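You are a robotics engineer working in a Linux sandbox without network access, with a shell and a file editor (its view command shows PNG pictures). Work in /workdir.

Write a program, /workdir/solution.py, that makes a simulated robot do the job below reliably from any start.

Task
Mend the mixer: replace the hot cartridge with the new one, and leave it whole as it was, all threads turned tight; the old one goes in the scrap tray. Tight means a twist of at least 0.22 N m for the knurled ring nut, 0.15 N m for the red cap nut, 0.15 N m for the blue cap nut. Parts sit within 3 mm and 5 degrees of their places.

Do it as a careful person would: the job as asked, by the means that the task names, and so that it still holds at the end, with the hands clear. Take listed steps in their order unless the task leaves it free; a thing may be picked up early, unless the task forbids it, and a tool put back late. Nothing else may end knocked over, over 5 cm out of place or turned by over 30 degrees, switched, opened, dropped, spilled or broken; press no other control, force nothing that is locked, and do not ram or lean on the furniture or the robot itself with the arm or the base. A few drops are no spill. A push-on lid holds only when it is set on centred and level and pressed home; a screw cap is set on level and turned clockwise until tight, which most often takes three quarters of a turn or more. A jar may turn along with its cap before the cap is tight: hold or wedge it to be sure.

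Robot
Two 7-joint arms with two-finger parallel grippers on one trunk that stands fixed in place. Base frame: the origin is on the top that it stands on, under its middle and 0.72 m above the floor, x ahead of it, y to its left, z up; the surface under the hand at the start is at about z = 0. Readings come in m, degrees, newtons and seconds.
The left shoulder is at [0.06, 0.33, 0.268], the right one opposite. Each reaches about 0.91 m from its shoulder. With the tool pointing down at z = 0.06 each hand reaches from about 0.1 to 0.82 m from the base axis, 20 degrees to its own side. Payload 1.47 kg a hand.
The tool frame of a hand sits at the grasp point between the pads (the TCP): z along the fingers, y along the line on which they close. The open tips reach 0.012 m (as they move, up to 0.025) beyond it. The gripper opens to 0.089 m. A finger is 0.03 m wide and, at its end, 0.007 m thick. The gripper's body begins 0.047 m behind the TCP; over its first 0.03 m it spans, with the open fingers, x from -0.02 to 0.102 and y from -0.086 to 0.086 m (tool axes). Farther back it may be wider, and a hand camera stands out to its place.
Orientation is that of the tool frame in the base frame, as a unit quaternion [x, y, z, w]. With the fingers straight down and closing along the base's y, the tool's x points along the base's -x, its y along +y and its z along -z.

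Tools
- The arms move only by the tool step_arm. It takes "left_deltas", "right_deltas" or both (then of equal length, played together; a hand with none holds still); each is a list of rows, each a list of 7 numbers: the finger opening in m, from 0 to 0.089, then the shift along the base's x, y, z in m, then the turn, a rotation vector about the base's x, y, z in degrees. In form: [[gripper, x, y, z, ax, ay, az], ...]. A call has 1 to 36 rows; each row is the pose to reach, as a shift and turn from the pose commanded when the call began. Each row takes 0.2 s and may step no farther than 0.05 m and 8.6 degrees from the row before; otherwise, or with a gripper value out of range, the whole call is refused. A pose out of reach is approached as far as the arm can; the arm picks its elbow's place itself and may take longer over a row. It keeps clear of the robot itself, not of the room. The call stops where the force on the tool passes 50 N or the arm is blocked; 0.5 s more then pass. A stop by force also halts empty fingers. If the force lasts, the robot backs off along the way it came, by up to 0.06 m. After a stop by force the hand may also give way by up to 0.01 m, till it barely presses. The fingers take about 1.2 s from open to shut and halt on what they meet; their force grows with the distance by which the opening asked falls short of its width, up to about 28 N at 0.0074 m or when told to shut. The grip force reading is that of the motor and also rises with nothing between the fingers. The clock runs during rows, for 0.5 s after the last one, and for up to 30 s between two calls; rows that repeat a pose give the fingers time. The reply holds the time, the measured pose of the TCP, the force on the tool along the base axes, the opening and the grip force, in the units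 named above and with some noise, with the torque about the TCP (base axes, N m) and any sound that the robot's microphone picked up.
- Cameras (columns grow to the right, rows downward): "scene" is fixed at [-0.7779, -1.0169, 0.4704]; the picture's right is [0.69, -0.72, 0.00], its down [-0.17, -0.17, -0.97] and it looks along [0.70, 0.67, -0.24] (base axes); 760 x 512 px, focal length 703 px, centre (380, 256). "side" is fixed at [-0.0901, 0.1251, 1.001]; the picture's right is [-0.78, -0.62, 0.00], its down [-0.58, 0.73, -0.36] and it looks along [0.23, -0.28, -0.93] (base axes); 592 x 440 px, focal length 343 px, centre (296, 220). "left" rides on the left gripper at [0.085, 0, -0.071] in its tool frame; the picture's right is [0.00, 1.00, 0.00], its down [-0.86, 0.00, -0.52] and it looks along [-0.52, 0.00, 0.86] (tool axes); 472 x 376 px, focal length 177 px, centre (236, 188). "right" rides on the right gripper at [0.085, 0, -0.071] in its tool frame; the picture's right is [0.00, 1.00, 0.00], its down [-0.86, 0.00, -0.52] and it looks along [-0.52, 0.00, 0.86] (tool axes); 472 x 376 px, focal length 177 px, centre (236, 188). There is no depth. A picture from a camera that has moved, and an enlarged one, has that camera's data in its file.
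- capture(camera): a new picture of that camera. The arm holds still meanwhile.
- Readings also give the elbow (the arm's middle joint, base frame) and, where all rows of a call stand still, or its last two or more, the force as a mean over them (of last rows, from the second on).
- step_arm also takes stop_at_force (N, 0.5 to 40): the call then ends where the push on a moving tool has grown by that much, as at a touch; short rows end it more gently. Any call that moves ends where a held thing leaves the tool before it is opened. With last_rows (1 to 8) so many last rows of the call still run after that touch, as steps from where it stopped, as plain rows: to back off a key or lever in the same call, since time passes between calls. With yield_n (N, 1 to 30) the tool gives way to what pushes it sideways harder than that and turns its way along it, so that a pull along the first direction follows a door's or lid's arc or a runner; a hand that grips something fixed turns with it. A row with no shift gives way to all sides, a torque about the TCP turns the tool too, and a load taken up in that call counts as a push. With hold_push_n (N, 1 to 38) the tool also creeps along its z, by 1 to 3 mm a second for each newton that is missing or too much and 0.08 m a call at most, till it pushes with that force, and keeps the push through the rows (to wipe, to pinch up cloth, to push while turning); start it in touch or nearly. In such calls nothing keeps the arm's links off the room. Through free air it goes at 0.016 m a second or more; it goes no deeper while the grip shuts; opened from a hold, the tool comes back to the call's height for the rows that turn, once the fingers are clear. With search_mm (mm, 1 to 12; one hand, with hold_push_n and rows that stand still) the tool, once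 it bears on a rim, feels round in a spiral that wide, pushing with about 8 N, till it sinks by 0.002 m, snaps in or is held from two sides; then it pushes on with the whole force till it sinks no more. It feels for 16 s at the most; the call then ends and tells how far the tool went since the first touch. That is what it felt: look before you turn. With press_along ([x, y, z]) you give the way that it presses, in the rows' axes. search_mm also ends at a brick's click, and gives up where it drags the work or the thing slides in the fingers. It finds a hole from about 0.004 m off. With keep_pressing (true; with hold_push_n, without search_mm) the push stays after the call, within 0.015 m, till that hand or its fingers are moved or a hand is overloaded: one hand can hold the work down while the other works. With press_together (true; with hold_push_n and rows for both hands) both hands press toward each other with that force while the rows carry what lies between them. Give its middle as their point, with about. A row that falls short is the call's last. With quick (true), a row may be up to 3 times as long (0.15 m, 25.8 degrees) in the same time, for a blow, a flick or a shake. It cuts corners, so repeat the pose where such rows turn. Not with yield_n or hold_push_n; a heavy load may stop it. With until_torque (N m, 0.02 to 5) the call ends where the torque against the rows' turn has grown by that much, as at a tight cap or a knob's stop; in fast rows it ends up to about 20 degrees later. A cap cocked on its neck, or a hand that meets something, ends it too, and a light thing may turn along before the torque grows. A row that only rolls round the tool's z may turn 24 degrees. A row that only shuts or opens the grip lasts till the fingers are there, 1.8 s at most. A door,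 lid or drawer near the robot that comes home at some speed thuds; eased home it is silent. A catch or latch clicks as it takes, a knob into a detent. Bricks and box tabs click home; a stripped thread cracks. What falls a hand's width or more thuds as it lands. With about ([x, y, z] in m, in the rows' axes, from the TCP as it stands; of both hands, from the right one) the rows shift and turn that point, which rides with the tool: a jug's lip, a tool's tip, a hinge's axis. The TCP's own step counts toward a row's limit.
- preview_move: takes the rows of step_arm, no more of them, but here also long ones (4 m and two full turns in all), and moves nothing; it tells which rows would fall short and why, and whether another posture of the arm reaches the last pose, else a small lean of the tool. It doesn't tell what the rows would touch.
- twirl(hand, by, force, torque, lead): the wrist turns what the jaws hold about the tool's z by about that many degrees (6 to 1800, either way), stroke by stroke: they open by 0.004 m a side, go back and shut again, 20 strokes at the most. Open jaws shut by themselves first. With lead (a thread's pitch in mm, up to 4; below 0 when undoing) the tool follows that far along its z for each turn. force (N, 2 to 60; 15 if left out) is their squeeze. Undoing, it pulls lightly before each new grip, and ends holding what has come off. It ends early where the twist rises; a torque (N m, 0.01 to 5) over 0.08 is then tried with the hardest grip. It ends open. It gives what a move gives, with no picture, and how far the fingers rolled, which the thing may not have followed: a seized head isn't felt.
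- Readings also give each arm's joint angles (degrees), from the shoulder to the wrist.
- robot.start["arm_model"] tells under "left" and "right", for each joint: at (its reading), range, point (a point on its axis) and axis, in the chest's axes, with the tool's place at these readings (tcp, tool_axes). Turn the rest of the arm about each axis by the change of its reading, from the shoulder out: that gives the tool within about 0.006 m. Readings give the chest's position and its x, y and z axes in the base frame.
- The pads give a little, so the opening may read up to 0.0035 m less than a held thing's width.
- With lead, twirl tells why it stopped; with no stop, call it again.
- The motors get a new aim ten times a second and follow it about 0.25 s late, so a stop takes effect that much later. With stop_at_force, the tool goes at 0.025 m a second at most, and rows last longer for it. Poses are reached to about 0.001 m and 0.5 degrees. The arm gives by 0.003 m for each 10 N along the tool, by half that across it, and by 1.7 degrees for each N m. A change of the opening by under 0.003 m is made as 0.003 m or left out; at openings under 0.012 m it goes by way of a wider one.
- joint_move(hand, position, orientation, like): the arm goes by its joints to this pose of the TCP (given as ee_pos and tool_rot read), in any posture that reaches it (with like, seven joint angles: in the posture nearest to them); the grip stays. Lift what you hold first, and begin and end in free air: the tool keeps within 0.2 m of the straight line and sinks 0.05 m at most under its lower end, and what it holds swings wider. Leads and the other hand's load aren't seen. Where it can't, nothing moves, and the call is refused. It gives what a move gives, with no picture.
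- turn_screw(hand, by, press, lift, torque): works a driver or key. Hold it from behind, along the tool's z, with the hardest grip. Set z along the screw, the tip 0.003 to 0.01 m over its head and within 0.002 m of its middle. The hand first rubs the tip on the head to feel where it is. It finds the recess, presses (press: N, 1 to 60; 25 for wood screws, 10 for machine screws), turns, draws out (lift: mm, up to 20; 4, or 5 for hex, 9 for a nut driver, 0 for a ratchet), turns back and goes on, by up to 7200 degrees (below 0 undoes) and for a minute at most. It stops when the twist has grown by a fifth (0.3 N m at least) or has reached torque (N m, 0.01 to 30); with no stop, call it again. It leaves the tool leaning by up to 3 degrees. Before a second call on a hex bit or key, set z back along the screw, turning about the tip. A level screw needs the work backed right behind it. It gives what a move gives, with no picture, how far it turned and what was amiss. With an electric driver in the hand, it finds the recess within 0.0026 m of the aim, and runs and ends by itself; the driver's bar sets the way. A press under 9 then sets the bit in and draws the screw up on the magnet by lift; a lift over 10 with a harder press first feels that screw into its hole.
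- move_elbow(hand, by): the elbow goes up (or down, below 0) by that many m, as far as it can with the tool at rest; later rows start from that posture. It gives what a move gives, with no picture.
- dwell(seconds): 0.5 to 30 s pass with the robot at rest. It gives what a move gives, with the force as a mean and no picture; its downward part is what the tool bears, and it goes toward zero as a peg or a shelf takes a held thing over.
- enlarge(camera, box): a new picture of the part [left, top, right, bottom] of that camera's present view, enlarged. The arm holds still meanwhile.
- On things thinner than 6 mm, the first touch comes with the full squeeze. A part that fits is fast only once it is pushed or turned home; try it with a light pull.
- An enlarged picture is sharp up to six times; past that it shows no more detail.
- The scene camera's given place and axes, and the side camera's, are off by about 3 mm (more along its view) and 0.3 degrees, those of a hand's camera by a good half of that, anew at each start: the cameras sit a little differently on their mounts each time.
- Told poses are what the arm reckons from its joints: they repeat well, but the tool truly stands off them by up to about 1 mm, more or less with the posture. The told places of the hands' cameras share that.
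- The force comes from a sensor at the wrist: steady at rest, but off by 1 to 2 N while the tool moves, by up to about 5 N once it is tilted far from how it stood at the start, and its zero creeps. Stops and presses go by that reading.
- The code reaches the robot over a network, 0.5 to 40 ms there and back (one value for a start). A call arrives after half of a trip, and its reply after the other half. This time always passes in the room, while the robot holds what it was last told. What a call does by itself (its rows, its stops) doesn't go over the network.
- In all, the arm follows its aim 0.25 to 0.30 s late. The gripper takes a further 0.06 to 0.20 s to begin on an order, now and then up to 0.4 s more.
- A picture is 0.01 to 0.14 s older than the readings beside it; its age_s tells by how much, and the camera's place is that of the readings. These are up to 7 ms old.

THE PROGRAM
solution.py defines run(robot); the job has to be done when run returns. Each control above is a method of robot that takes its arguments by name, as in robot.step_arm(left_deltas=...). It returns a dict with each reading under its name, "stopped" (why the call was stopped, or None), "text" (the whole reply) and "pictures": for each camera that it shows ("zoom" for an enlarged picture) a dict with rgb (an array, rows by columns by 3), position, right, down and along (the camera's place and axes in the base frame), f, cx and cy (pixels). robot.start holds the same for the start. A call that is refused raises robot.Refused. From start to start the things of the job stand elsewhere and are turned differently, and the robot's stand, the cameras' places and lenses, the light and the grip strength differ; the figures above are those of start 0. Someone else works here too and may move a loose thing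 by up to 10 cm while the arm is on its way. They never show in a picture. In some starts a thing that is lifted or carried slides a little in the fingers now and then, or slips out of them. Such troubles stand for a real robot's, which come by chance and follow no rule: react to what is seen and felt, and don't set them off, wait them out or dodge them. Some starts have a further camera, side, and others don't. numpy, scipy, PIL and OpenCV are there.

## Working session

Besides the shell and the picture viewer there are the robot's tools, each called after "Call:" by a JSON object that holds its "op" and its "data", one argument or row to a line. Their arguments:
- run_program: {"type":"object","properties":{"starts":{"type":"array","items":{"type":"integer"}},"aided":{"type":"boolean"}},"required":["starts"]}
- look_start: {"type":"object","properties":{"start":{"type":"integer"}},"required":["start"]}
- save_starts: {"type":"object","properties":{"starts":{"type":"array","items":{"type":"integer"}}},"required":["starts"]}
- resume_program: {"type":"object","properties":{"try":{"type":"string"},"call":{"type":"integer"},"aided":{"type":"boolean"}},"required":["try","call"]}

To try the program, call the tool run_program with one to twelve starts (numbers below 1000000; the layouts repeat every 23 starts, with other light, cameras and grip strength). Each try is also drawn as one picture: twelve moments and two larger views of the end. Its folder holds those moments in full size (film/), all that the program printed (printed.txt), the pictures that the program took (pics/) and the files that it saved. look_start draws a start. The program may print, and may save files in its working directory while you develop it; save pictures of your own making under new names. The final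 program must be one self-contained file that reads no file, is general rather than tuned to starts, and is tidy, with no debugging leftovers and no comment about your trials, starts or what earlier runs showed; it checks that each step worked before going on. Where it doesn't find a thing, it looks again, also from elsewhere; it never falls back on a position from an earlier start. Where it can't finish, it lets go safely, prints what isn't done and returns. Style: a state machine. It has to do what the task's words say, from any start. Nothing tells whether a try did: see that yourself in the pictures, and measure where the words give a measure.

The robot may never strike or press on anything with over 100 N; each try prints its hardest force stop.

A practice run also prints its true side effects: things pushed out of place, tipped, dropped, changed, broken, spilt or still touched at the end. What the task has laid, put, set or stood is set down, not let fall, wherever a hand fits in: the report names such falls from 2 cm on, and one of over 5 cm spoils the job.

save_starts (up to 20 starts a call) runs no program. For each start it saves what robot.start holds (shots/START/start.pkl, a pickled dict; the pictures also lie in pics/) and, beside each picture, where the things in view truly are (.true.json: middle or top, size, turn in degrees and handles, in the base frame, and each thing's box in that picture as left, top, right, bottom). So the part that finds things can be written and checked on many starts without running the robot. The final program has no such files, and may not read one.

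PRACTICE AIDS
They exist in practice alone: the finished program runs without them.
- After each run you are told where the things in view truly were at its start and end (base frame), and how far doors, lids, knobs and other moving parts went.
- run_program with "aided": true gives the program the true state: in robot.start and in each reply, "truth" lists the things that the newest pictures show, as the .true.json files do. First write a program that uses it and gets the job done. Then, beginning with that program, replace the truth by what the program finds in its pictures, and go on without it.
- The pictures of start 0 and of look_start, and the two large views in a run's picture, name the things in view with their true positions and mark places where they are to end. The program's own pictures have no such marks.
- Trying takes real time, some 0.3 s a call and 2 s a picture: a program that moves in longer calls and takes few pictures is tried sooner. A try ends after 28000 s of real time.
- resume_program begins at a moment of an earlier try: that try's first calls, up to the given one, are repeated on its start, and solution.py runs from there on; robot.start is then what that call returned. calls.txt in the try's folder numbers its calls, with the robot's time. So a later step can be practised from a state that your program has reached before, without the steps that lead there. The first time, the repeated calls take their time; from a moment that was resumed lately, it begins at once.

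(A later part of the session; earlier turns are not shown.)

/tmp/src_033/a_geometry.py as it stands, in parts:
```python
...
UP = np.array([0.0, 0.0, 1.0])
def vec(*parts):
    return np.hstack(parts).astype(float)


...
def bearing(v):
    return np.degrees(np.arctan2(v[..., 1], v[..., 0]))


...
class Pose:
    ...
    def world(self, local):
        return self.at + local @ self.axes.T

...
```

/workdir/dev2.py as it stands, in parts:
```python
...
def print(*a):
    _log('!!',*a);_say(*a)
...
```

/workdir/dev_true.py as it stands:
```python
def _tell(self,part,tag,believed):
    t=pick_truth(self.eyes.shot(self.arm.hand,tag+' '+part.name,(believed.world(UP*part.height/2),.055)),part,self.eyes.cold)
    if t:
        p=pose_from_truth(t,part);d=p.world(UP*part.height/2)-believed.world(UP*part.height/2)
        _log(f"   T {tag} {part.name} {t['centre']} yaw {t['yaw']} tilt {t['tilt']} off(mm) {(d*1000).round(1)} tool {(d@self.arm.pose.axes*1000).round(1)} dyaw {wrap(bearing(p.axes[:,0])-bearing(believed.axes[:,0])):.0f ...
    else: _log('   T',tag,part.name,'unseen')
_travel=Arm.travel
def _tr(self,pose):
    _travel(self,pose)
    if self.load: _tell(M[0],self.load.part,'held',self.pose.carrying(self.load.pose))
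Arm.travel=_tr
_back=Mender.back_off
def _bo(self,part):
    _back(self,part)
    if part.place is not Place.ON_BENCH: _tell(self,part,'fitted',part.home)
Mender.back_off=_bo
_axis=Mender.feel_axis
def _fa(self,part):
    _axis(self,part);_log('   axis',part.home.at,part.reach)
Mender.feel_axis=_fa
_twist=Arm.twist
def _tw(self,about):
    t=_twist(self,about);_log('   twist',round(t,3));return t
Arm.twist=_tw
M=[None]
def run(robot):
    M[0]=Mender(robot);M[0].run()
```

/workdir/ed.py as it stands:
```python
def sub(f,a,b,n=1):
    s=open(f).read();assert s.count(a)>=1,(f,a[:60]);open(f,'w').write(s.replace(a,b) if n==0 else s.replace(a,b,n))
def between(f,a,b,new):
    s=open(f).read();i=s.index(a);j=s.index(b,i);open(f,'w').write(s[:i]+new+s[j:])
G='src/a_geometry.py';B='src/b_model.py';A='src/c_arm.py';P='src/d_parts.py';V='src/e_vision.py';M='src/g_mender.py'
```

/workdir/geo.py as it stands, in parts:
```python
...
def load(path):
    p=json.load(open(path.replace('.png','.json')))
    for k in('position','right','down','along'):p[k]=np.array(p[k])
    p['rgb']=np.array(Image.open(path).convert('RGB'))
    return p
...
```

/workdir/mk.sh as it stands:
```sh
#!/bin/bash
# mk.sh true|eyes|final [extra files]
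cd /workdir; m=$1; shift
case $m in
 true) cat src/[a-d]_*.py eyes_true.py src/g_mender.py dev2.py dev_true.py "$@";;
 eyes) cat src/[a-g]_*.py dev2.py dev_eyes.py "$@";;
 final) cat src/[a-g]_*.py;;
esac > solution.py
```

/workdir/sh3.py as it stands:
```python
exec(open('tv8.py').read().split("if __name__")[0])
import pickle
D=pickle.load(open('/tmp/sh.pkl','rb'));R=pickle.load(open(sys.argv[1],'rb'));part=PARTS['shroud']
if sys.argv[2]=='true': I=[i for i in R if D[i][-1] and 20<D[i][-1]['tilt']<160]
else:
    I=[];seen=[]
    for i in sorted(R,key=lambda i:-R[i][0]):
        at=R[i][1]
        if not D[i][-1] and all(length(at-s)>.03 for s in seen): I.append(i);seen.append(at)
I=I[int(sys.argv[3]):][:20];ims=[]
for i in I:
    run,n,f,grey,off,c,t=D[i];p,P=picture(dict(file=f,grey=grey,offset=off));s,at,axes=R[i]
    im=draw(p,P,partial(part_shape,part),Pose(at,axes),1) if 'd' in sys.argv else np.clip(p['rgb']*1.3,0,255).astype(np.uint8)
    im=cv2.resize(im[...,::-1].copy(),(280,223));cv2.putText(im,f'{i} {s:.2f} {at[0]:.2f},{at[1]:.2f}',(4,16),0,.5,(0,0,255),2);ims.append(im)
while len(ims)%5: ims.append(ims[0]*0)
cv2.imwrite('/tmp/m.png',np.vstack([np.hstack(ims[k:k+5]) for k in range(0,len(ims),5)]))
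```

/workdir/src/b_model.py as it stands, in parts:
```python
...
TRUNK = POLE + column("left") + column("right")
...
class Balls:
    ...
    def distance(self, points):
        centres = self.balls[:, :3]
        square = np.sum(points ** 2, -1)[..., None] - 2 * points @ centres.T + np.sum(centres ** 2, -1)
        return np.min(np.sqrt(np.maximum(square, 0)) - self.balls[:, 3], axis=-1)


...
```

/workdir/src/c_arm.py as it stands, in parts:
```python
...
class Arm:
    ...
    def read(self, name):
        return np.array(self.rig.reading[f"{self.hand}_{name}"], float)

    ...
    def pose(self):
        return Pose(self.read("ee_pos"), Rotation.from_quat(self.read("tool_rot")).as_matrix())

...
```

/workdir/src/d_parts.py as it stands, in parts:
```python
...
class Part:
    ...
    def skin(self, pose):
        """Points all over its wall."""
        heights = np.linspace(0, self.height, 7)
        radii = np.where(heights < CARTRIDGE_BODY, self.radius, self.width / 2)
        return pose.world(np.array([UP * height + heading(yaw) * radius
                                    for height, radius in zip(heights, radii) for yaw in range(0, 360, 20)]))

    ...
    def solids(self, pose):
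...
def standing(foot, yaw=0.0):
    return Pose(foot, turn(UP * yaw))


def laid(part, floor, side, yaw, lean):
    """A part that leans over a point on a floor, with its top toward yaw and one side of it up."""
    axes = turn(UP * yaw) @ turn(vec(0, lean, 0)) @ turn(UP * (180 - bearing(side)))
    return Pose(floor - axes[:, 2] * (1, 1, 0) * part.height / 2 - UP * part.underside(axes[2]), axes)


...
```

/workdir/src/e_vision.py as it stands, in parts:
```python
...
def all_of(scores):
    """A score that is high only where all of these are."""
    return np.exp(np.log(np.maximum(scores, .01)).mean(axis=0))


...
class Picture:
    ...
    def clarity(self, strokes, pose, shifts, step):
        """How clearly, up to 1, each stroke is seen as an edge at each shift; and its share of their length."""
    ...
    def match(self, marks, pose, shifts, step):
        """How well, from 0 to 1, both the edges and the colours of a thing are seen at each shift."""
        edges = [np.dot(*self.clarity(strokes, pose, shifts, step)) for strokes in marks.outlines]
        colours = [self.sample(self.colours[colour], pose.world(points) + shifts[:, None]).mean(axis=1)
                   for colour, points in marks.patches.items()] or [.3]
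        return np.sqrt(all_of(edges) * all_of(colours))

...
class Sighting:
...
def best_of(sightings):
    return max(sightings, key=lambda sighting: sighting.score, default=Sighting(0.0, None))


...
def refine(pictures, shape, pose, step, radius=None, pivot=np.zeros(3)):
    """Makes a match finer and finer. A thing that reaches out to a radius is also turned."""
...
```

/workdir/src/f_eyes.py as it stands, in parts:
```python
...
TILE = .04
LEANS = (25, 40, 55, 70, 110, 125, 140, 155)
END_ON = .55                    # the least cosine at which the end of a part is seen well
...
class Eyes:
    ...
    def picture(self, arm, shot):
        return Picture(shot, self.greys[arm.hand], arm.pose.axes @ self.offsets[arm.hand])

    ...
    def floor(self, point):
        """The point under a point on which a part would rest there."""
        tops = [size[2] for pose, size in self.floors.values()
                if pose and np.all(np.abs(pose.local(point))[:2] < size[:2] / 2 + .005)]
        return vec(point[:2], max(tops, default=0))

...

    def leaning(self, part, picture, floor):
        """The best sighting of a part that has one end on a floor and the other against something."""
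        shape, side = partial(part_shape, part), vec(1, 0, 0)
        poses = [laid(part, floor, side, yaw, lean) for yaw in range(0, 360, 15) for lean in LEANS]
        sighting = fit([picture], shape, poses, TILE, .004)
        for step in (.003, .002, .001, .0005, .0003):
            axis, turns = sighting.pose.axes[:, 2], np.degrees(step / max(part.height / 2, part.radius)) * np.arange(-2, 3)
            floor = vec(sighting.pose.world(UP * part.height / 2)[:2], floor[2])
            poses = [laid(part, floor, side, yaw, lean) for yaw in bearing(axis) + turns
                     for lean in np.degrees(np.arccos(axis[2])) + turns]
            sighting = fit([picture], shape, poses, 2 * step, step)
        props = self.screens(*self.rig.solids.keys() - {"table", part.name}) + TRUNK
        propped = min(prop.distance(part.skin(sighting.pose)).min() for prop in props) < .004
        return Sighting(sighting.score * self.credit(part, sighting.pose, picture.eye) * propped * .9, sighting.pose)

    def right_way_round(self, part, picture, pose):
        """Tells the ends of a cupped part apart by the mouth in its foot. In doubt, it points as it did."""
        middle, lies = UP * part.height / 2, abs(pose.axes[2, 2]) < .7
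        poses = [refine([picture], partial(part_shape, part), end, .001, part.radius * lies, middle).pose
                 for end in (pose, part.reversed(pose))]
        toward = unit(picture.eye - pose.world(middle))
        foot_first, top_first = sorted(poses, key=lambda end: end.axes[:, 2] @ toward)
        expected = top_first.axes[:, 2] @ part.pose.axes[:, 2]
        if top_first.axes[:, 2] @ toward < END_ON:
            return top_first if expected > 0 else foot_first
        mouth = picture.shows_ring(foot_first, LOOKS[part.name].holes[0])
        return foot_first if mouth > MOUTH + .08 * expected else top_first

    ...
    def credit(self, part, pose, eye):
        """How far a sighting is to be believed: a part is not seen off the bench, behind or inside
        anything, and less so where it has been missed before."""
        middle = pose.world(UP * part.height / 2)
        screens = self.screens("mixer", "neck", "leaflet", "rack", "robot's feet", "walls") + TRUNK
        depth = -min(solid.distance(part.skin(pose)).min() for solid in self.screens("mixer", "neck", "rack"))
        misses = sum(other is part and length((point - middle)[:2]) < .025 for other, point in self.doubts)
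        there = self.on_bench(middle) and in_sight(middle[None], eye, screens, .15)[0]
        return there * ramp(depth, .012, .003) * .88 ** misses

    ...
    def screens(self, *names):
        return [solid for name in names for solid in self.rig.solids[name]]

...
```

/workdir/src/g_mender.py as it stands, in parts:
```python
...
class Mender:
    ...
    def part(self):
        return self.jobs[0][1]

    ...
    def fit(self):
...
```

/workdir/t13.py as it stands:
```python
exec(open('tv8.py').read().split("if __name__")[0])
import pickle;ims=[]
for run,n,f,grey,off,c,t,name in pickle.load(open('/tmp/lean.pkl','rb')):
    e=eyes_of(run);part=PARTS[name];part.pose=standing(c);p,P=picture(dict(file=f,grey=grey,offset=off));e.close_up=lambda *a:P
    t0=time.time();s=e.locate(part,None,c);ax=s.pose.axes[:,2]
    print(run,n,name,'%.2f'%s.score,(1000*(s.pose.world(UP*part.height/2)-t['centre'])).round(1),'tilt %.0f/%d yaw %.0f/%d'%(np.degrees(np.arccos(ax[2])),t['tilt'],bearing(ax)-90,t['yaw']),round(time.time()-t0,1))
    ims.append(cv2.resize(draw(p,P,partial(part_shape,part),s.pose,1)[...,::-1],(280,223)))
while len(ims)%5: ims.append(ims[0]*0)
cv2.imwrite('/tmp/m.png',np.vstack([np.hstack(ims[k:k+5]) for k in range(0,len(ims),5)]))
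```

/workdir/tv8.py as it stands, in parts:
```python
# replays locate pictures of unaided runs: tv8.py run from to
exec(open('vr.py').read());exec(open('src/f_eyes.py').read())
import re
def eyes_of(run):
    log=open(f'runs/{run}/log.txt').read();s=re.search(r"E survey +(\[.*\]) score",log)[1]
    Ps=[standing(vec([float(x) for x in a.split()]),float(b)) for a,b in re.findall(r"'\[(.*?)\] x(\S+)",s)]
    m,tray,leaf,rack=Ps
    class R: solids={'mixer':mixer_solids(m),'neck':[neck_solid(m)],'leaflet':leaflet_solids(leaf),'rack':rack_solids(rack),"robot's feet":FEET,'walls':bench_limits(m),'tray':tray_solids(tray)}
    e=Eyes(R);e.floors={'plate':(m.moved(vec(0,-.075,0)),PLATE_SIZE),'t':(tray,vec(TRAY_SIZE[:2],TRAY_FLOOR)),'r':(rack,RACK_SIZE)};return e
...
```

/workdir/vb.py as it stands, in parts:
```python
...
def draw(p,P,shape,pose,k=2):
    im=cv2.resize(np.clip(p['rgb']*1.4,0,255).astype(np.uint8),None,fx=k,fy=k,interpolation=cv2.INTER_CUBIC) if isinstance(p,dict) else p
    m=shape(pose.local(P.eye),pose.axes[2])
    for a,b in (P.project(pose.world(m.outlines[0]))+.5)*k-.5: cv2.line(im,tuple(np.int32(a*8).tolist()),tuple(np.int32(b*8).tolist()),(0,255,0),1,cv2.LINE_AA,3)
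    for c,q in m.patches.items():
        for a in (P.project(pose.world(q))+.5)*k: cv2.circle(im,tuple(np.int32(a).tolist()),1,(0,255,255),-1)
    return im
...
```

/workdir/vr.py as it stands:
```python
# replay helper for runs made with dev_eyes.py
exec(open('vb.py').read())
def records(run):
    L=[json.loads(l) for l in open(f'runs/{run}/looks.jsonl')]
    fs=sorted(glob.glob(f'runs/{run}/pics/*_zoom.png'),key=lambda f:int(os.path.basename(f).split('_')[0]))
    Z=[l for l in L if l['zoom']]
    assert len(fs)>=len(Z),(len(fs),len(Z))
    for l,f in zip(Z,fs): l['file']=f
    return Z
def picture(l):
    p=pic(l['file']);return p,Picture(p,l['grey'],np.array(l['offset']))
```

View /tmp/m.png

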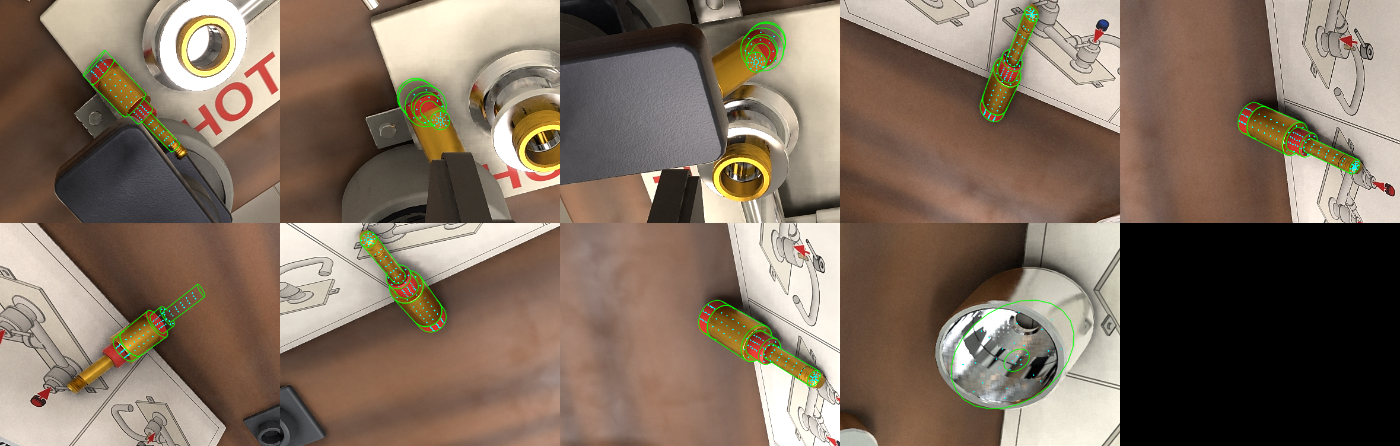

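```bash
cd /workdir && cat > t14.py <<'E'
exec(open('tv8.py').read().split("if __name__")[0])
import pickle;ims=[]
L=pickle.load(open('/tmp/lean.pkl','rb'))
for run,n,f,grey,off,c,t,name in L[-1:]+L[5:6]+L[:1]:
    e=eyes_of(run);part=PARTS[name];part.pose=standing(c);p,P=picture(dict(file=f,grey=grey,offset=off));e.close_up=lambda *a:P
    shape=partial(part_shape,part);fl=e.floor(vec(t['centre']))
    for lean in (t['tilt']-8,t['tilt']-3,t['tilt']+3,t['tilt']+8):
        s=best_of(refine([P],shape,laid(part,fl,vec(1,0,0),yaw,lean),.002,.023,UP*part.height/2) for yaw in range(0,360,30))
        props=e.screens(*e.rig.solids.keys())+TRUNK
        print(lean,'%.2f'%s.score,round(bearing(s.pose.axes[:,2])),s.pose.world(UP*part.height/2),e.credit(part,s.pose,P.eye),round(min(q.distance(part.skin(s.pose)).min() for q in props),4))
        ims.append(cv2.resize(draw(p,P,shape,s.pose,1)[...,::-1],(280,223)))
    s=e.leaning(part,P,e.floor(c));print('found',s.score,s.pose.axes[:,2],s.pose.world(UP*part.height/2),c);ims.append(cv2.resize(draw(p,P,shape,s.pose,1)[...,::-1],(280,223)))
cv2.imwrite('/tmp/m.png',np.vstack([np.hstack(ims[k:k+5]) for k in range(0,5,5)]))
E
python t14.py
```

```text
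127 0.45 -83 [ 0.259 -0.024  0.029] 1.0 -0.0061
132 0.45 2 [ 0.26  -0.022  0.029] 1.0 -0.0025
138 0.57 9 [ 0.259 -0.021  0.029] 1.0 -0.004
143 0.53 7 [ 0.259 -0.021  0.028] 1.0 -0.0046
found 0.0 [0.11  0.676 0.729] [ 0.247 -0.035  0.029] [ 0.254 -0.025  0.018]
32 0.56 -15 [0.283 0.249 0.038] 1.0 0.0007
37 0.54 -13 [0.285 0.25  0.037] 1.0 -0.0008
43 0.49 -11 [0.284 0.25  0.035] 1.0 -0.005
48 0.48 -9 [0.286 0.25  0.034] 1.0 -0.0105
found 0.0 [ 0.958 -0.037  0.286] [0.291 0.252 0.021] [0.26  0.248 0.039]
45 0.58 -169 [ 0.058 -0.027  0.043] 1.0 -0.0018
50 0.57 -170 [ 0.057 -0.027  0.041] 1.0 -0.0056
56 0.52 -171 [ 0.056 -0.027  0.038] 1.0 -0.0092
61 0.51 -171 [ 0.055 -0.027  0.036] 1.0 -0.0107
found 0.5328319787979127 [-0.706 -0.132  0.696] [ 0.058 -0.027  0.042] [ 0.055 -0.026  0.039]
```

View /tmp/m.png

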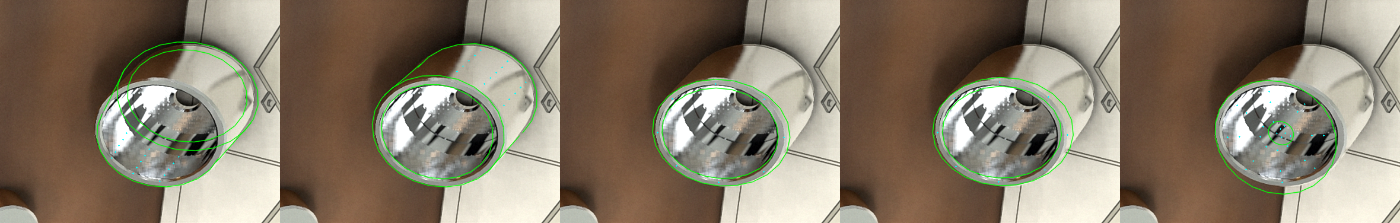

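```bash
cd /workdir && python - <<'E'
from ed import *
F='src/f_eyes.py'
between(F,"    def leaning(self","    def right_way_round",'''    def leaning(self, part, picture, floor):
        """The best sighting of a part that has one end on a floor and the other against something."""
        shape, side, middle = partial(part_shape, part), vec(1, 0, 0), UP * part.height / 2
        props = self.screens(*self.rig.solids.keys() - {"table", part.name}) + TRUNK
        rough = [fit([picture], shape, [laid(part, floor, side, yaw, lean) for lean in leans], TILE, .004)
                 for yaw in range(0, 360, 15) for leans in LEANS]
        sightings = []
        for sighting in sorted(rough, key=lambda sighting: -sighting.score):
            if len(sightings) == 4 or min(prop.distance(part.skin(sighting.pose)).min() for prop in props) > .01:
                continue
            for step in (.003, .0015, .0007, .0003):
                axis, turns = sighting.pose.axes[:, 2], np.degrees(step / part.height * 2) * np.arange(-2, 3)
                poses = [laid(part, vec(sighting.pose.world(middle)[:2], floor[2]), side, yaw, lean)
                         for yaw in bearing(axis) + turns for lean in np.degrees(np.arccos(axis[2])) + turns]
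                sighting = fit([picture], shape, poses, 2 * step, step)
            propped = min(prop.distance(part.skin(sighting.pose)).min() for prop in props) < .004
            sightings.append(Sighting(.9 * propped * sighting.score * self.credit(part, sighting.pose, picture.eye),
                                      sighting.pose))
        return best_of(sightings)

''')
sub(F,"LEANS = (25, 40, 55, 70, 110, 125, 140, 155)","LEANS = (25, 40), (55, 70), (110, 125), (140, 155)")
sub(F,"""for solid in self.screens("mixer", "neck", "rack"))""","""for solid in self.screens("mixer", "neck", "rack", "robot's feet"))""")
E
python t13.py; time python sh2.py /tmp/sh_d.pkl /tmp/sh_c.pkl
```

```text
032_start97 220 new cartridge 0.53 [ 1.6 -0.2  3.1] tilt 46/53 yaw -259/104 3.9
032_start97 227 new cartridge 0.34 [45.4  2.9  8.7] tilt 24/53 yaw -110/104 3.8
032_start97 230 new cartridge 0.31 [30.8 22.5  9.1] tilt 19/53 yaw -9/104 3.6
036_start140 291 new cartridge 0.59 [-1.6 -0.   1.3] tilt 36/40 yaw -102/-109 4.0
036_start140 297 new cartridge 0.61 [-1.  -0.1  0.8] tilt 38/40 yaw -101/-109 3.8
036_start140 344 new cartridge 0.51 [-3.4  0.3  2.5] tilt 31/40 yaw -105/-109 3.7
036_start140 394 new cartridge 0.63 [-0.8 -0.3  1.1] tilt 37/40 yaw -104/-109 3.7
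036_start140 397 new cartridge 0.60 [-0.9  2.6  1.6] tilt 35/40 yaw -95/-109 3.8
036_start143 583 shroud 0.53 [0.1 0.3 0.9] tilt 44/135 yaw -266/-108 1.8multiprocessing.pool.RemoteTraceback: 
"""
Traceback (most recent call last):
  File "/workdir/sh2.py", line 8, in one
    p,P=picture(dict(file=f,grey=grey,offset=off));e.close_up=lambda *a:P;s=e.locate(part,None,c)
                                                                            ~~~~~~~~^^^^^^^^^^^^^
  File "<string>", line 107, in locate
  File "<string>", line 124, in leaning
  File "e_vision", line 150, in fit
  File "e_vision", line 120, in match
  File "e_vision", line 115, in clarity
  File "e_vision", line 96, in sample
cv2.error: OpenCV(4.12.0) /io/opencv/modules/imgproc/src/imgwarp.cpp:1703: error: (-215:Assertion failed) !_map1.empty() in function 'remap'

"""

The above exception was the direct cause of the following exception:

Traceback (most recent call last):
  File "/workdir/sh2.py", line 14, in <module>
    with Pool(2) as pool: R=dict(zip(keep,pool.map(one,[D[i] for i in keep],8)))
                                          ~~~~~~~~^^^^^^^^^^^^^^^^^^^^^^^^^^^^
cv2.error: OpenCV(4.12.0) /io/opencv/modules/imgproc/src/imgwarp.cpp:1703: error: (-215:Assertion failed) !_map1.empty() in function 'remap'


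real	2m30.899s
user	3m8.477s
sys	0m1.001s
```

```bash
cd /workdir && python - <<'E'
from ed import *
sub(V,"""        edges = [np.dot(*self.clarity(strokes, pose, shifts, step)) for strokes in marks.outlines]
""","""        edges = [np.dot(*self.clarity(strokes, pose, shifts, step)) for strokes in marks.outlines if len(strokes)]
""")
sub(V,"return np.sqrt(all_of(edges) * all_of(colours))","return np.sqrt(all_of(edges or [np.zeros(len(shifts))]) * all_of(colours))")
E
time python sh2.py /tmp/sh_d.pkl /tmp/sh_c.pkl;  python sh3.py /tmp/sh_d.pkl ph 0 d; python -c "
import cv2
im=cv2.imread('/tmp/m.png');cv2.imwrite('/tmp/m.png',im[:446])"
```

```text
('phantom', 'lie') 35 [0.45, 0.44, 0.44, 0.42, 0.41, 0.41, 0.41, 0.41, 0.41, 0.4, 0.4, 0.4, 0.4, 0.39, 0.39, 0.38, 0.38, 0.38, 0.37, 0.37, 0.37, 0.37]
('phantom', 'up') 10 [0.48, 0.46, 0.42, 0.4, 0.4, 0.38, 0.38, 0.38, 0.37, 0.36]
('true', 'inv', 'WRONG') 2 [0.53, 0.53]
('true', 'inv', 'ok') 3 [0.7, 0.72, 0.75]
('true', 'lie', 'WRONG') 1 [0.47]
('true', 'lie', 'ok') 15 [0.5, 0.53, 0.54, 0.54, 0.55, 0.55, 0.57, 0.6, 0.6, 0.62, 0.62, 0.62, 0.63, 0.65, 0.66]
('true', 'up', 'ok') 67 [0.53, 0.61, 0.62, 0.62, 0.62, 0.63, 0.65, 0.65, 0.67, 0.67, 0.67, 0.67, 0.68, 0.68, 0.68, 0.68, 0.68, 0.69, 0.7, 0.7, 0.71, 0.71]
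real	1m53.164s
user	3m2.995s
sys	0m1.032s
```

View /tmp/m.png

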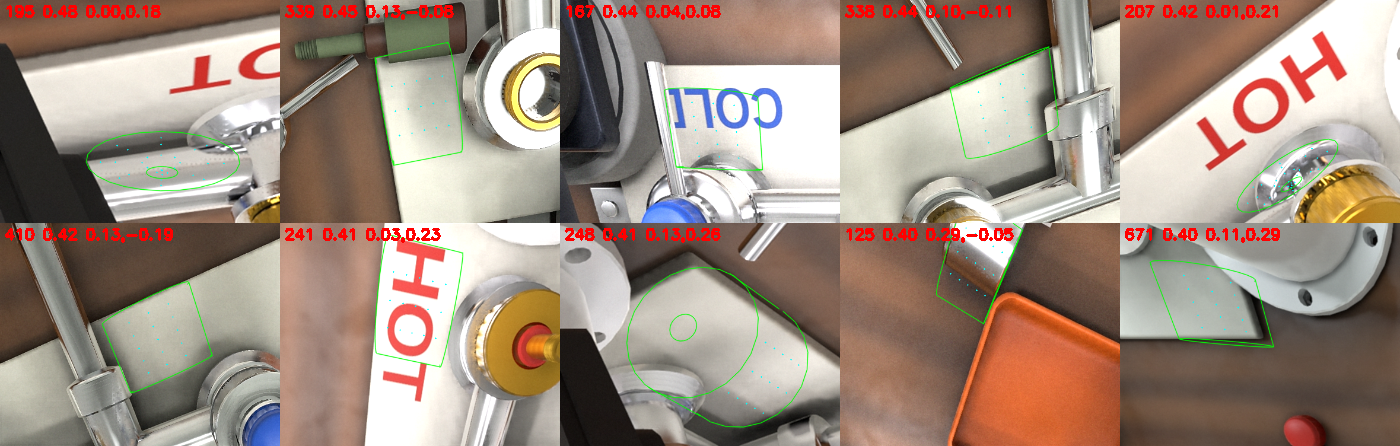

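```bash
cd /workdir && ./mk.sh eyes && python -c "import ast;ast.parse(open('solution.py').read())" && cp -r src /tmp/src_037
```

```text
(no output)
```

Call:
{"op": "run_program", "data": {
  "starts": [179,180,161,162,165,167,168,170,175,177,157,159]
}}

```text
start 179: the program ran to its end; ended at 1057 s after 480 calls; force stops 0; side effects: none; picture: runs/037_start179/film.png
truly, at the start (base frame, m): new cartridge middle [0.172, 0.378, 0.01], turned -88.0 degrees; chrome shroud middle [0.065, 0.225, 0.062], turned -90.0 degrees; tap lever middle [0.043, 0.225, 0.089], turned -90.0 degrees; chrome shroud middle [0.065, 0.075, 0.062], turned -90.0 degrees; tap lever middle [0.043, 0.075, 0.089], turned -90.0 degrees; red cap nut middle [0.065, 0.225, 0.106], turned -90.0 degrees; blue cap nut middle [0.065, 0.075, 0.106], turned -90.0 degrees; scrap top [0.235, -0.15, 0.004], turned -90.0 degrees; leaflet middle [0.389, 0.265, 0.133], turned -103.0 degrees; scrap tray middle [0.235, -0.15, 0.015], turned -90.0 degrees
truly, at the end (base frame, m): new cartridge middle [0.065, 0.225, 0.069], turned -72.0 degrees; chrome shroud middle [0.065, 0.226, 0.062], turned -161.0 degrees; tap lever middle [0.043, 0.226, 0.089], turned -91.0 degrees; chrome shroud middle [0.065, 0.075, 0.062], turned -90.0 degrees; tap lever middle [0.043, 0.075, 0.089], turned -90.0 degrees; red cap nut middle [0.065, 0.225, 0.106], turned -13.0 degrees; blue cap nut middle [0.065, 0.075, 0.106], turned -90.0 degrees; hot cartridge middle [0.238, -0.156, 0.014], turned -150.0 degrees; scrap top [0.235, -0.15, 0.004], turned -90.0 degrees; scrap tray middle [0.235, -0.15, 0.015], turned -90.0 degrees
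The mixer is mended.

start 180: the program ran to its end; ended at 1131 s after 552 calls; force stops 0; side effects: none; picture: runs/037_start180/film.png
truly, at the start (base frame, m): new cartridge middle [0.174, 0.416, 0.01], turned 90.0 degrees; chrome shroud middle [0.065, 0.225, 0.062], turned -90.0 degrees; tap lever middle [0.043, 0.225, 0.089], turned -90.0 degrees; chrome shroud middle [0.065, 0.075, 0.062], turned -90.0 degrees; tap lever middle [0.043, 0.075, 0.089], turned -90.0 degrees; red cap nut middle [0.065, 0.225, 0.106], turned -90.0 degrees; blue cap nut middle [0.065, 0.075, 0.106], turned -90.0 degrees; scrap top [0.235, -0.15, 0.004], turned -90.0 degrees; leaflet middle [0.418, 0.263, 0.133], turned -105.0 degrees; scrap tray middle [0.235, -0.15, 0.015], turned -90.0 degrees
truly, at the end (base frame, m): new cartridge middle [0.065, 0.225, 0.069], turned 124.0 degrees; chrome shroud middle [0.064, 0.225, 0.062], turned -95.0 degrees; tap lever middle [0.043, 0.224, 0.089], turned -90.0 degrees; chrome shroud middle [0.065, 0.075, 0.062], turned -90.0 degrees; tap lever middle [0.043, 0.075, 0.089], turned -90.0 degrees; red cap nut middle [0.065, 0.225, 0.106], turned -8.0 degrees; blue cap nut middle [0.065, 0.075, 0.106], turned -90.0 degrees; hot cartridge middle [0.241, -0.158, 0.014], turned -150.0 degrees; scrap top [0.235, -0.15, 0.004], turned -90.0 degrees; scrap tray middle [0.235, -0.15, 0.015], turned -90.0 degrees
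PICK_UP: the new cartridge is not where it was seen
The mixer is mended.

start 161: the program ran to its end; ended at 866 s after 387 calls; force stops 0; side effects: none; picture: runs/037_start161/film.png
truly, at the start (base frame, m): new cartridge middle [0.063, 0.123, 0.039], turned 151.0 degrees; chrome shroud middle [0.065, -0.075, 0.062], turned -90.0 degrees; tap lever middle [0.043, -0.075, 0.089], turned -90.0 degrees; chrome shroud middle [0.065, -0.225, 0.062], turned -90.0 degrees; tap lever middle [0.043, -0.225, 0.089], turned -90.0 degrees; red cap nut middle [0.065, -0.075, 0.106], turned -90.0 degrees; blue cap nut middle [0.065, -0.225, 0.106], turned -90.0 degrees; scrap top [0.235, -0.45, 0.004], turned -90.0 degrees; leaflet middle [0.388, -0.09, 0.133], turned -96.0 degrees; scrap tray middle [0.235, -0.45, 0.015], turned -90.0 degrees
truly, at the end (base frame, m): new cartridge middle [0.065, -0.075, 0.069], turned 42.0 degrees; chrome shroud middle [0.065, -0.074, 0.062], turned -140.0 degrees; tap lever middle [0.043, -0.075, 0.089], turned -91.0 degrees; chrome shroud middle [0.065, -0.225, 0.062], turned -90.0 degrees; tap lever middle [0.043, -0.225, 0.089], turned -90.0 degrees; red cap nut middle [0.065, -0.075, 0.106], turned 7.0 degrees; blue cap nut middle [0.065, -0.225, 0.106], turned -90.0 degrees; hot cartridge middle [0.238, -0.453, 0.014], turned -165.0 degrees; scrap top [0.235, -0.45, 0.004], turned -90.0 degrees
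PICK_UP: the lever is not to be seen
The mixer is mended.

start 162: the program ran to its end; ended at 855 s after 378 calls; force stops 0; side effects: none; picture: runs/037_start162/film.png
truly, at the start (base frame, m): new cartridge middle [0.082, -0.02, 0.047], turned 99.0 degrees; chrome shroud middle [0.065, -0.075, 0.062], turned -90.0 degrees; tap lever middle [0.043, -0.075, 0.089], turned -90.0 degrees; chrome shroud middle [0.065, -0.225, 0.062], turned -90.0 degrees; tap lever middle [0.043, -0.225, 0.089], turned -90.0 degrees; red cap nut middle [0.065, -0.075, 0.106], turned -90.0 degrees; blue cap nut middle [0.065, -0.225, 0.106], turned -90.0 degrees; scrap top [0.235, -0.45, 0.004], turned -90.0 degrees; leaflet middle [0.414, -0.081, 0.133], turned -73.0 degrees; scrap tray middle [0.235, -0.45, 0.015], turned -90.0 degrees
truly, at the end (base frame, m): new cartridge middle [0.065, -0.075, 0.069], turned -36.0 degrees; chrome shroud middle [0.065, -0.076, 0.062], turned -105.0 degrees; tap lever middle [0.043, -0.076, 0.089], turned -89.0 degrees; chrome shroud middle [0.065, -0.225, 0.062], turned -90.0 degrees; tap lever middle [0.043, -0.225, 0.089], turned -90.0 degrees; red cap nut middle [0.065, -0.075, 0.106], turned 38.0 degrees; blue cap nut middle [0.065, -0.225, 0.106], turned -90.0 degrees; hot cartridge middle [0.24, -0.457, 0.014], turned -165.0 degrees; scrap top [0.235, -0.45, 0.004], turned -90.0 degrees
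The mixer is mended.

start 165: the program ran to its end; ended at 984 s after 449 calls; force stops 1, the hardest at 50 N; side effects: none; picture: runs/037_start165/film.png
truly, at the start (base frame, m): new cartridge middle [0.382, 0.403, 0.039], turned -113.0 degrees; chrome shroud middle [0.065, 0.225, 0.062], turned -90.0 degrees; tap lever middle [0.043, 0.225, 0.089], turned -90.0 degrees; chrome shroud middle [0.065, 0.075, 0.062], turned -90.0 degrees; tap lever middle [0.043, 0.075, 0.089], turned -90.0 degrees; red cap nut middle [0.065, 0.225, 0.106], turned -90.0 degrees; blue cap nut middle [0.065, 0.075, 0.106], turned -90.0 degrees; scrap top [0.235, -0.15, 0.004], turned -90.0 degrees; leaflet middle [0.424, 0.103, 0.133], turned -91.0 degrees; scrap tray middle [0.235, -0.15, 0.015], turned -90.0 degrees
truly, at the end (base frame, m): new cartridge middle [0.065, 0.225, 0.069], turned -69.0 degrees; chrome shroud middle [0.065, 0.225, 0.062], turned -162.0 degrees; tap lever middle [0.044, 0.226, 0.089], turned -90.0 degrees; chrome shroud middle [0.065, 0.075, 0.062], turned -90.0 degrees; tap lever middle [0.043, 0.075, 0.089], turned -90.0 degrees; red cap nut middle [0.065, 0.225, 0.106], turned 39.0 degrees; blue cap nut middle [0.065, 0.075, 0.106], turned -90.0 degrees; hot cartridge middle [0.239, -0.157, 0.014], turned -150.0 degrees; scrap top [0.235, -0.15, 0.004], turned -90.0 degrees; scrap tray middle [0.235, -0.15, 0.015], turned -90.0 degrees
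The mixer is mended.

start 167: the program ran to its end; ended at 953 s after 442 calls; force stops 0; side effects: none; picture: runs/037_start167/film.png
truly, at the start (base frame, m): new cartridge middle [0.119, 0.111, 0.047], turned 164.0 degrees; chrome shroud middle [0.065, 0.225, 0.062], turned -90.0 degrees; tap lever middle [0.043, 0.225, 0.089], turned -90.0 degrees; chrome shroud middle [0.065, 0.075, 0.062], turned -90.0 degrees; tap lever middle [0.043, 0.075, 0.089], turned -90.0 degrees; red cap nut middle [0.065, 0.225, 0.106], turned -90.0 degrees; blue cap nut middle [0.065, 0.075, 0.106], turned -90.0 degrees; scrap top [0.235, -0.15, 0.004], turned -90.0 degrees; leaflet middle [0.386, 0.257, 0.133], turned -102.0 degrees; scrap tray middle [0.235, -0.15, 0.015], turned -90.0 degrees
truly, at the end (base frame, m): new cartridge middle [0.219, 0.091, 0.01], turned -156.0 degrees; chrome shroud middle [0.065, 0.225, 0.062], turned -90.0 degrees; tap lever middle [0.043, 0.225, 0.089], turned -90.0 degrees; chrome shroud middle [0.065, 0.075, 0.062], turned -90.0 degrees; tap lever middle [0.043, 0.075, 0.089], turned -90.0 degrees; red cap nut middle [0.065, 0.225, 0.106], turned -90.0 degrees; blue cap nut middle [0.065, 0.075, 0.106], turned -90.0 degrees; scrap top [0.235, -0.15, 0.004], turned -90.0 degrees; scrap tray middle [0.235, -0.15, 0.015], turned -90.0 degrees
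PICK_UP: the new cartridge slipped from the fingers
MAKE_ROOM: neither hand gets at the new cartridge
MAKE_ROOM: neither hand gets at the new cartridge
MAKE_ROOM: neither hand gets at the new cartridge
MAKE_ROOM: neither hand gets at the new cartridge
MAKE_ROOM: neither hand gets at the new cartridge
MAKE_ROOM: neither hand gets at the new cartridge
MAKE_ROOM: neither hand gets at the new cartridge
MAKE_ROOM: neither hand gets at the new cartridge
MAKE_ROOM: neither hand gets at the new cartridge
MAKE_ROOM: neither hand gets at the new cartridge
MAKE_ROOM: neither hand gets at the new cartridge
MAKE_ROOM: neither hand gets at the new cartridge
MAKE_ROOM: neither hand gets at the new cartridge
MAKE_ROOM: neither hand gets at the new cartridge
MAKE_ROOM: neither hand gets at the new cartridge
MAKE_ROOM: neither hand gets at the new cartridge
Not done: stand ready the new cartridge, which is lost from sight.
Not done: feel for the red cap nut, which is screwed on the valve.
Not done: take off the red cap nut, which is screwed on the valve.
Not done: take off the lever, which is on the valve.
Not done: take off the shroud, which is on the valve.
Not done: take off the ring nut, which is screwed on the valve.
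Not done: scrap the old cartridge, which is on the valve.
Not done: fit the new cartridge, which is lost from sight.
Not done: fit the ring nut, which is screwed on the valve.
Not done: fit the shroud, which is on the valve.
Not done: fit the lever, which is on the valve.
Not done: straighten the lever, which is on the valve.
Not done: fit the red cap nut, which is screwed on the valve.
Not done: straighten the lever, which is on the valve.

start 168: the program ran to its end; ended at 1079 s after 494 calls; force stops 0; side effects: none; picture: runs/037_start168/film.png
truly, at the start (base frame, m): new cartridge middle [0.315, 0.448, 0.039], turned -102.0 degrees; chrome shroud middle [0.065, 0.225, 0.062], turned -90.0 degrees; tap lever middle [0.043, 0.225, 0.089], turned -90.0 degrees; chrome shroud middle [0.065, 0.075, 0.062], turned -90.0 degrees; tap lever middle [0.043, 0.075, 0.089], turned -90.0 degrees; red cap nut middle [0.065, 0.225, 0.106], turned -90.0 degrees; blue cap nut middle [0.065, 0.075, 0.106], turned -90.0 degrees; scrap top [0.235, -0.15, 0.004], turned -90.0 degrees; leaflet middle [0.409, 0.19, 0.133], turned -94.0 degrees; scrap tray middle [0.235, -0.15, 0.015], turned -90.0 degrees
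truly, at the end (base frame, m): new cartridge middle [0.065, 0.225, 0.069], turned -144.0 degrees; chrome shroud middle [0.065, 0.225, 0.062], turned -134.0 degrees; tap lever middle [0.042, 0.225, 0.089], turned -91.0 degrees; chrome shroud middle [0.065, 0.075, 0.062], turned -90.0 degrees; tap lever middle [0.043, 0.075, 0.089], turned -90.0 degrees; red cap nut middle [0.065, 0.225, 0.106], turned 67.0 degrees; blue cap nut middle [0.065, 0.075, 0.106], turned -90.0 degrees; hot cartridge middle [0.243, -0.16, 0.014], turned -150.0 degrees; scrap top [0.235, -0.15, 0.004], turned -90.0 degrees; scrap tray middle [0.235, -0.15, 0.015], turned -90.0 degrees
PICK_UP: the new cartridge slipped from the fingers
The mixer is mended.

start 170: the program ran to its end; ended at 1065 s after 496 calls; force stops 0; side effects: none; picture: runs/037_start170/film.png
truly, at the start (base frame, m): new cartridge middle [0.178, 0.217, 0.01], turned -10.0 degrees; chrome shroud middle [0.065, 0.225, 0.062], turned -90.0 degrees; tap lever middle [0.043, 0.225, 0.089], turned -90.0 degrees; chrome shroud middle [0.065, 0.075, 0.062], turned -90.0 degrees; tap lever middle [0.043, 0.075, 0.089], turned -90.0 degrees; red cap nut middle [0.065, 0.225, 0.106], turned -90.0 degrees; blue cap nut middle [0.065, 0.075, 0.106], turned -90.0 degrees; scrap top [0.235, -0.15, 0.004], turned -90.0 degrees; leaflet middle [0.411, 0.045, 0.133], turned -90.0 degrees; scrap tray middle [0.235, -0.15, 0.015], turned -90.0 degrees
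truly, at the end (base frame, m): new cartridge middle [0.065, 0.225, 0.069], turned 63.0 degrees; chrome shroud middle [0.065, 0.226, 0.062], turned -85.0 degrees; tap lever middle [0.044, 0.226, 0.089], turned -91.0 degrees; chrome shroud middle [0.065, 0.075, 0.062], turned -90.0 degrees; tap lever middle [0.043, 0.075, 0.089], turned -90.0 degrees; red cap nut middle [0.065, 0.225, 0.106], turned 110.0 degrees; blue cap nut middle [0.065, 0.075, 0.106], turned -90.0 degrees; hot cartridge middle [0.24, -0.153, 0.014], turned -150.0 degrees; scrap top [0.235, -0.15, 0.004], turned -90.0 degrees; scrap tray middle [0.235, -0.15, 0.015], turned -90.0 degrees
PICK_UP: the fingers met something on their way to the new cartridge
The mixer is mended.

start 175: the program ran to its end; ended at 1420 s after 745 calls; force stops 0; side effects: none; picture: runs/037_start175/film.png
truly, at the start (base frame, m): new cartridge middle [0.113, 0.124, 0.047], turned 97.0 degrees; chrome shroud middle [0.065, 0.225, 0.062], turned -90.0 degrees; tap lever middle [0.043, 0.225, 0.089], turned -90.0 degrees; chrome shroud middle [0.065, 0.075, 0.062], turned -90.0 degrees; tap lever middle [0.043, 0.075, 0.089], turned -90.0 degrees; red cap nut middle [0.065, 0.225, 0.106], turned -90.0 degrees; blue cap nut middle [0.065, 0.075, 0.106], turned -90.0 degrees; scrap top [0.235, -0.15, 0.004], turned -90.0 degrees; leaflet middle [0.412, 0.115, 0.133], turned -88.0 degrees; scrap tray middle [0.235, -0.15, 0.015], turned -90.0 degrees
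truly, at the end (base frame, m): new cartridge middle [0.065, 0.225, 0.069], turned 42.0 degrees; chrome shroud middle [0.065, 0.226, 0.062], turned -56.0 degrees; tap lever middle [0.043, 0.225, 0.089], turned -92.0 degrees; chrome shroud middle [0.065, 0.075, 0.062], turned -90.0 degrees; tap lever middle [0.043, 0.075, 0.089], turned -90.0 degrees; red cap nut middle [0.065, 0.225, 0.106], turned 50.0 degrees; blue cap nut middle [0.065, 0.075, 0.106], turned -90.0 degrees; hot cartridge middle [0.244, -0.158, 0.014], turned -150.0 degrees; scrap top [0.236, -0.155, 0.004], turned -89.0 degrees; scrap tray middle [0.236, -0.155, 0.015], turned -89.0 degrees
SET_DOWN: the shroud slipped from the fingers
PICK_UP: the shroud is not where it was seen
PICK_UP: the shroud is not to be seen
SET_DOWN: the shroud slipped from the fingers
PICK_UP: the shroud is not where it was seen
The mixer is mended.

start 177: the program ran to its end; ended at 924 s after 413 calls; force stops 0; side effects: none; picture: runs/037_start177/film.png
truly, at the start (base frame, m): new cartridge middle [0.255, 0.426, 0.045], turned -5.0 degrees; chrome shroud middle [0.065, 0.225, 0.062], turned -90.0 degrees; tap lever middle [0.043, 0.225, 0.089], turned -90.0 degrees; chrome shroud middle [0.065, 0.075, 0.062], turned -90.0 degrees; tap lever middle [0.043, 0.075, 0.089], turned -90.0 degrees; red cap nut middle [0.065, 0.225, 0.106], turned -90.0 degrees; blue cap nut middle [0.065, 0.075, 0.106], turned -90.0 degrees; scrap top [0.235, -0.15, 0.004], turned -90.0 degrees; leaflet middle [0.433, 0.159, 0.133], turned -77.0 degrees; scrap tray middle [0.235, -0.15, 0.015], turned -90.0 degrees
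truly, at the end (base frame, m): new cartridge middle [0.065, 0.225, 0.069], turned 12.0 degrees; chrome shroud middle [0.065, 0.226, 0.062], turned -91.0 degrees; tap lever middle [0.044, 0.225, 0.089], turned -91.0 degrees; chrome shroud middle [0.065, 0.075, 0.062], turned -90.0 degrees; tap lever middle [0.043, 0.075, 0.089], turned -90.0 degrees; red cap nut middle [0.065, 0.225, 0.106], turned 59.0 degrees; blue cap nut middle [0.065, 0.075, 0.106], turned -90.0 degrees; hot cartridge middle [0.243, -0.157, 0.014], turned -151.0 degrees; scrap top [0.235, -0.15, 0.004], turned -90.0 degrees; scrap tray middle [0.235, -0.15, 0.015], turned -90.0 degrees
The mixer is mended.

start 157: the program ran to its end; ended at 1056 s after 480 calls; force stops 0; side effects: none; picture: runs/037_start157/film.png
truly, at the start (base frame, m): new cartridge middle [0.174, 0.416, 0.01], turned 90.0 degrees; chrome shroud middle [0.065, 0.225, 0.062], turned -90.0 degrees; tap lever middle [0.043, 0.225, 0.089], turned -90.0 degrees; chrome shroud middle [0.065, 0.075, 0.062], turned -90.0 degrees; tap lever middle [0.043, 0.075, 0.089], turned -90.0 degrees; red cap nut middle [0.065, 0.225, 0.106], turned -90.0 degrees; blue cap nut middle [0.065, 0.075, 0.106], turned -90.0 degrees; scrap top [0.235, -0.15, 0.004], turned -90.0 degrees; leaflet middle [0.418, 0.263, 0.133], turned -105.0 degrees; scrap tray middle [0.235, -0.15, 0.015], turned -90.0 degrees
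truly, at the end (base frame, m): new cartridge middle [0.065, 0.225, 0.069], turned -4.0 degrees; chrome shroud middle [0.065, 0.226, 0.062], turned 0.0 degrees; tap lever middle [0.044, 0.226, 0.089], turned -91.0 degrees; chrome shroud middle [0.065, 0.075, 0.062], turned -90.0 degrees; tap lever middle [0.043, 0.075, 0.089], turned -90.0 degrees; red cap nut middle [0.065, 0.225, 0.106], turned -3.0 degrees; blue cap nut middle [0.065, 0.075, 0.106], turned -90.0 degrees; hot cartridge middle [0.241, -0.159, 0.014], turned -151.0 degrees; scrap top [0.235, -0.15, 0.004], turned -90.0 degrees; scrap tray middle [0.235, -0.15, 0.015], turned -90.0 degrees
The mixer is mended.

start 159: the program ran to its end; ended at 999 s after 472 calls; force stops 1, the hardest at 50 N; side effects: none; picture: runs/037_start159/film.png
truly, at the start (base frame, m): new cartridge middle [0.193, 0.212, 0.039], turned -78.0 degrees; chrome shroud middle [0.065, 0.225, 0.062], turned -90.0 degrees; tap lever middle [0.043, 0.225, 0.089], turned -90.0 degrees; chrome shroud middle [0.065, 0.075, 0.062], turned -90.0 degrees; tap lever middle [0.043, 0.075, 0.089], turned -90.0 degrees; red cap nut middle [0.065, 0.225, 0.106], turned -90.0 degrees; blue cap nut middle [0.065, 0.075, 0.106], turned -90.0 degrees; scrap top [0.235, -0.15, 0.004], turned -90.0 degrees; leaflet middle [0.426, 0.243, 0.133], turned -78.0 degrees; scrap tray middle [0.235, -0.15, 0.015], turned -90.0 degrees
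truly, at the end (base frame, m): new cartridge middle [0.065, 0.225, 0.069], turned -125.0 degrees; chrome shroud middle [0.066, 0.225, 0.062], turned -95.0 degrees; tap lever middle [0.043, 0.225, 0.089], turned -92.0 degrees; chrome shroud middle [0.065, 0.075, 0.062], turned -90.0 degrees; tap lever middle [0.043, 0.075, 0.089], turned -90.0 degrees; red cap nut middle [0.065, 0.225, 0.106], turned 7.0 degrees; blue cap nut middle [0.065, 0.075, 0.106], turned -90.0 degrees; hot cartridge middle [0.239, -0.159, 0.014], turned -150.0 degrees; scrap top [0.235, -0.15, 0.004], turned -90.0 degrees; scrap tray middle [0.235, -0.15, 0.015], turned -90.0 degrees
The mixer is mended.
```

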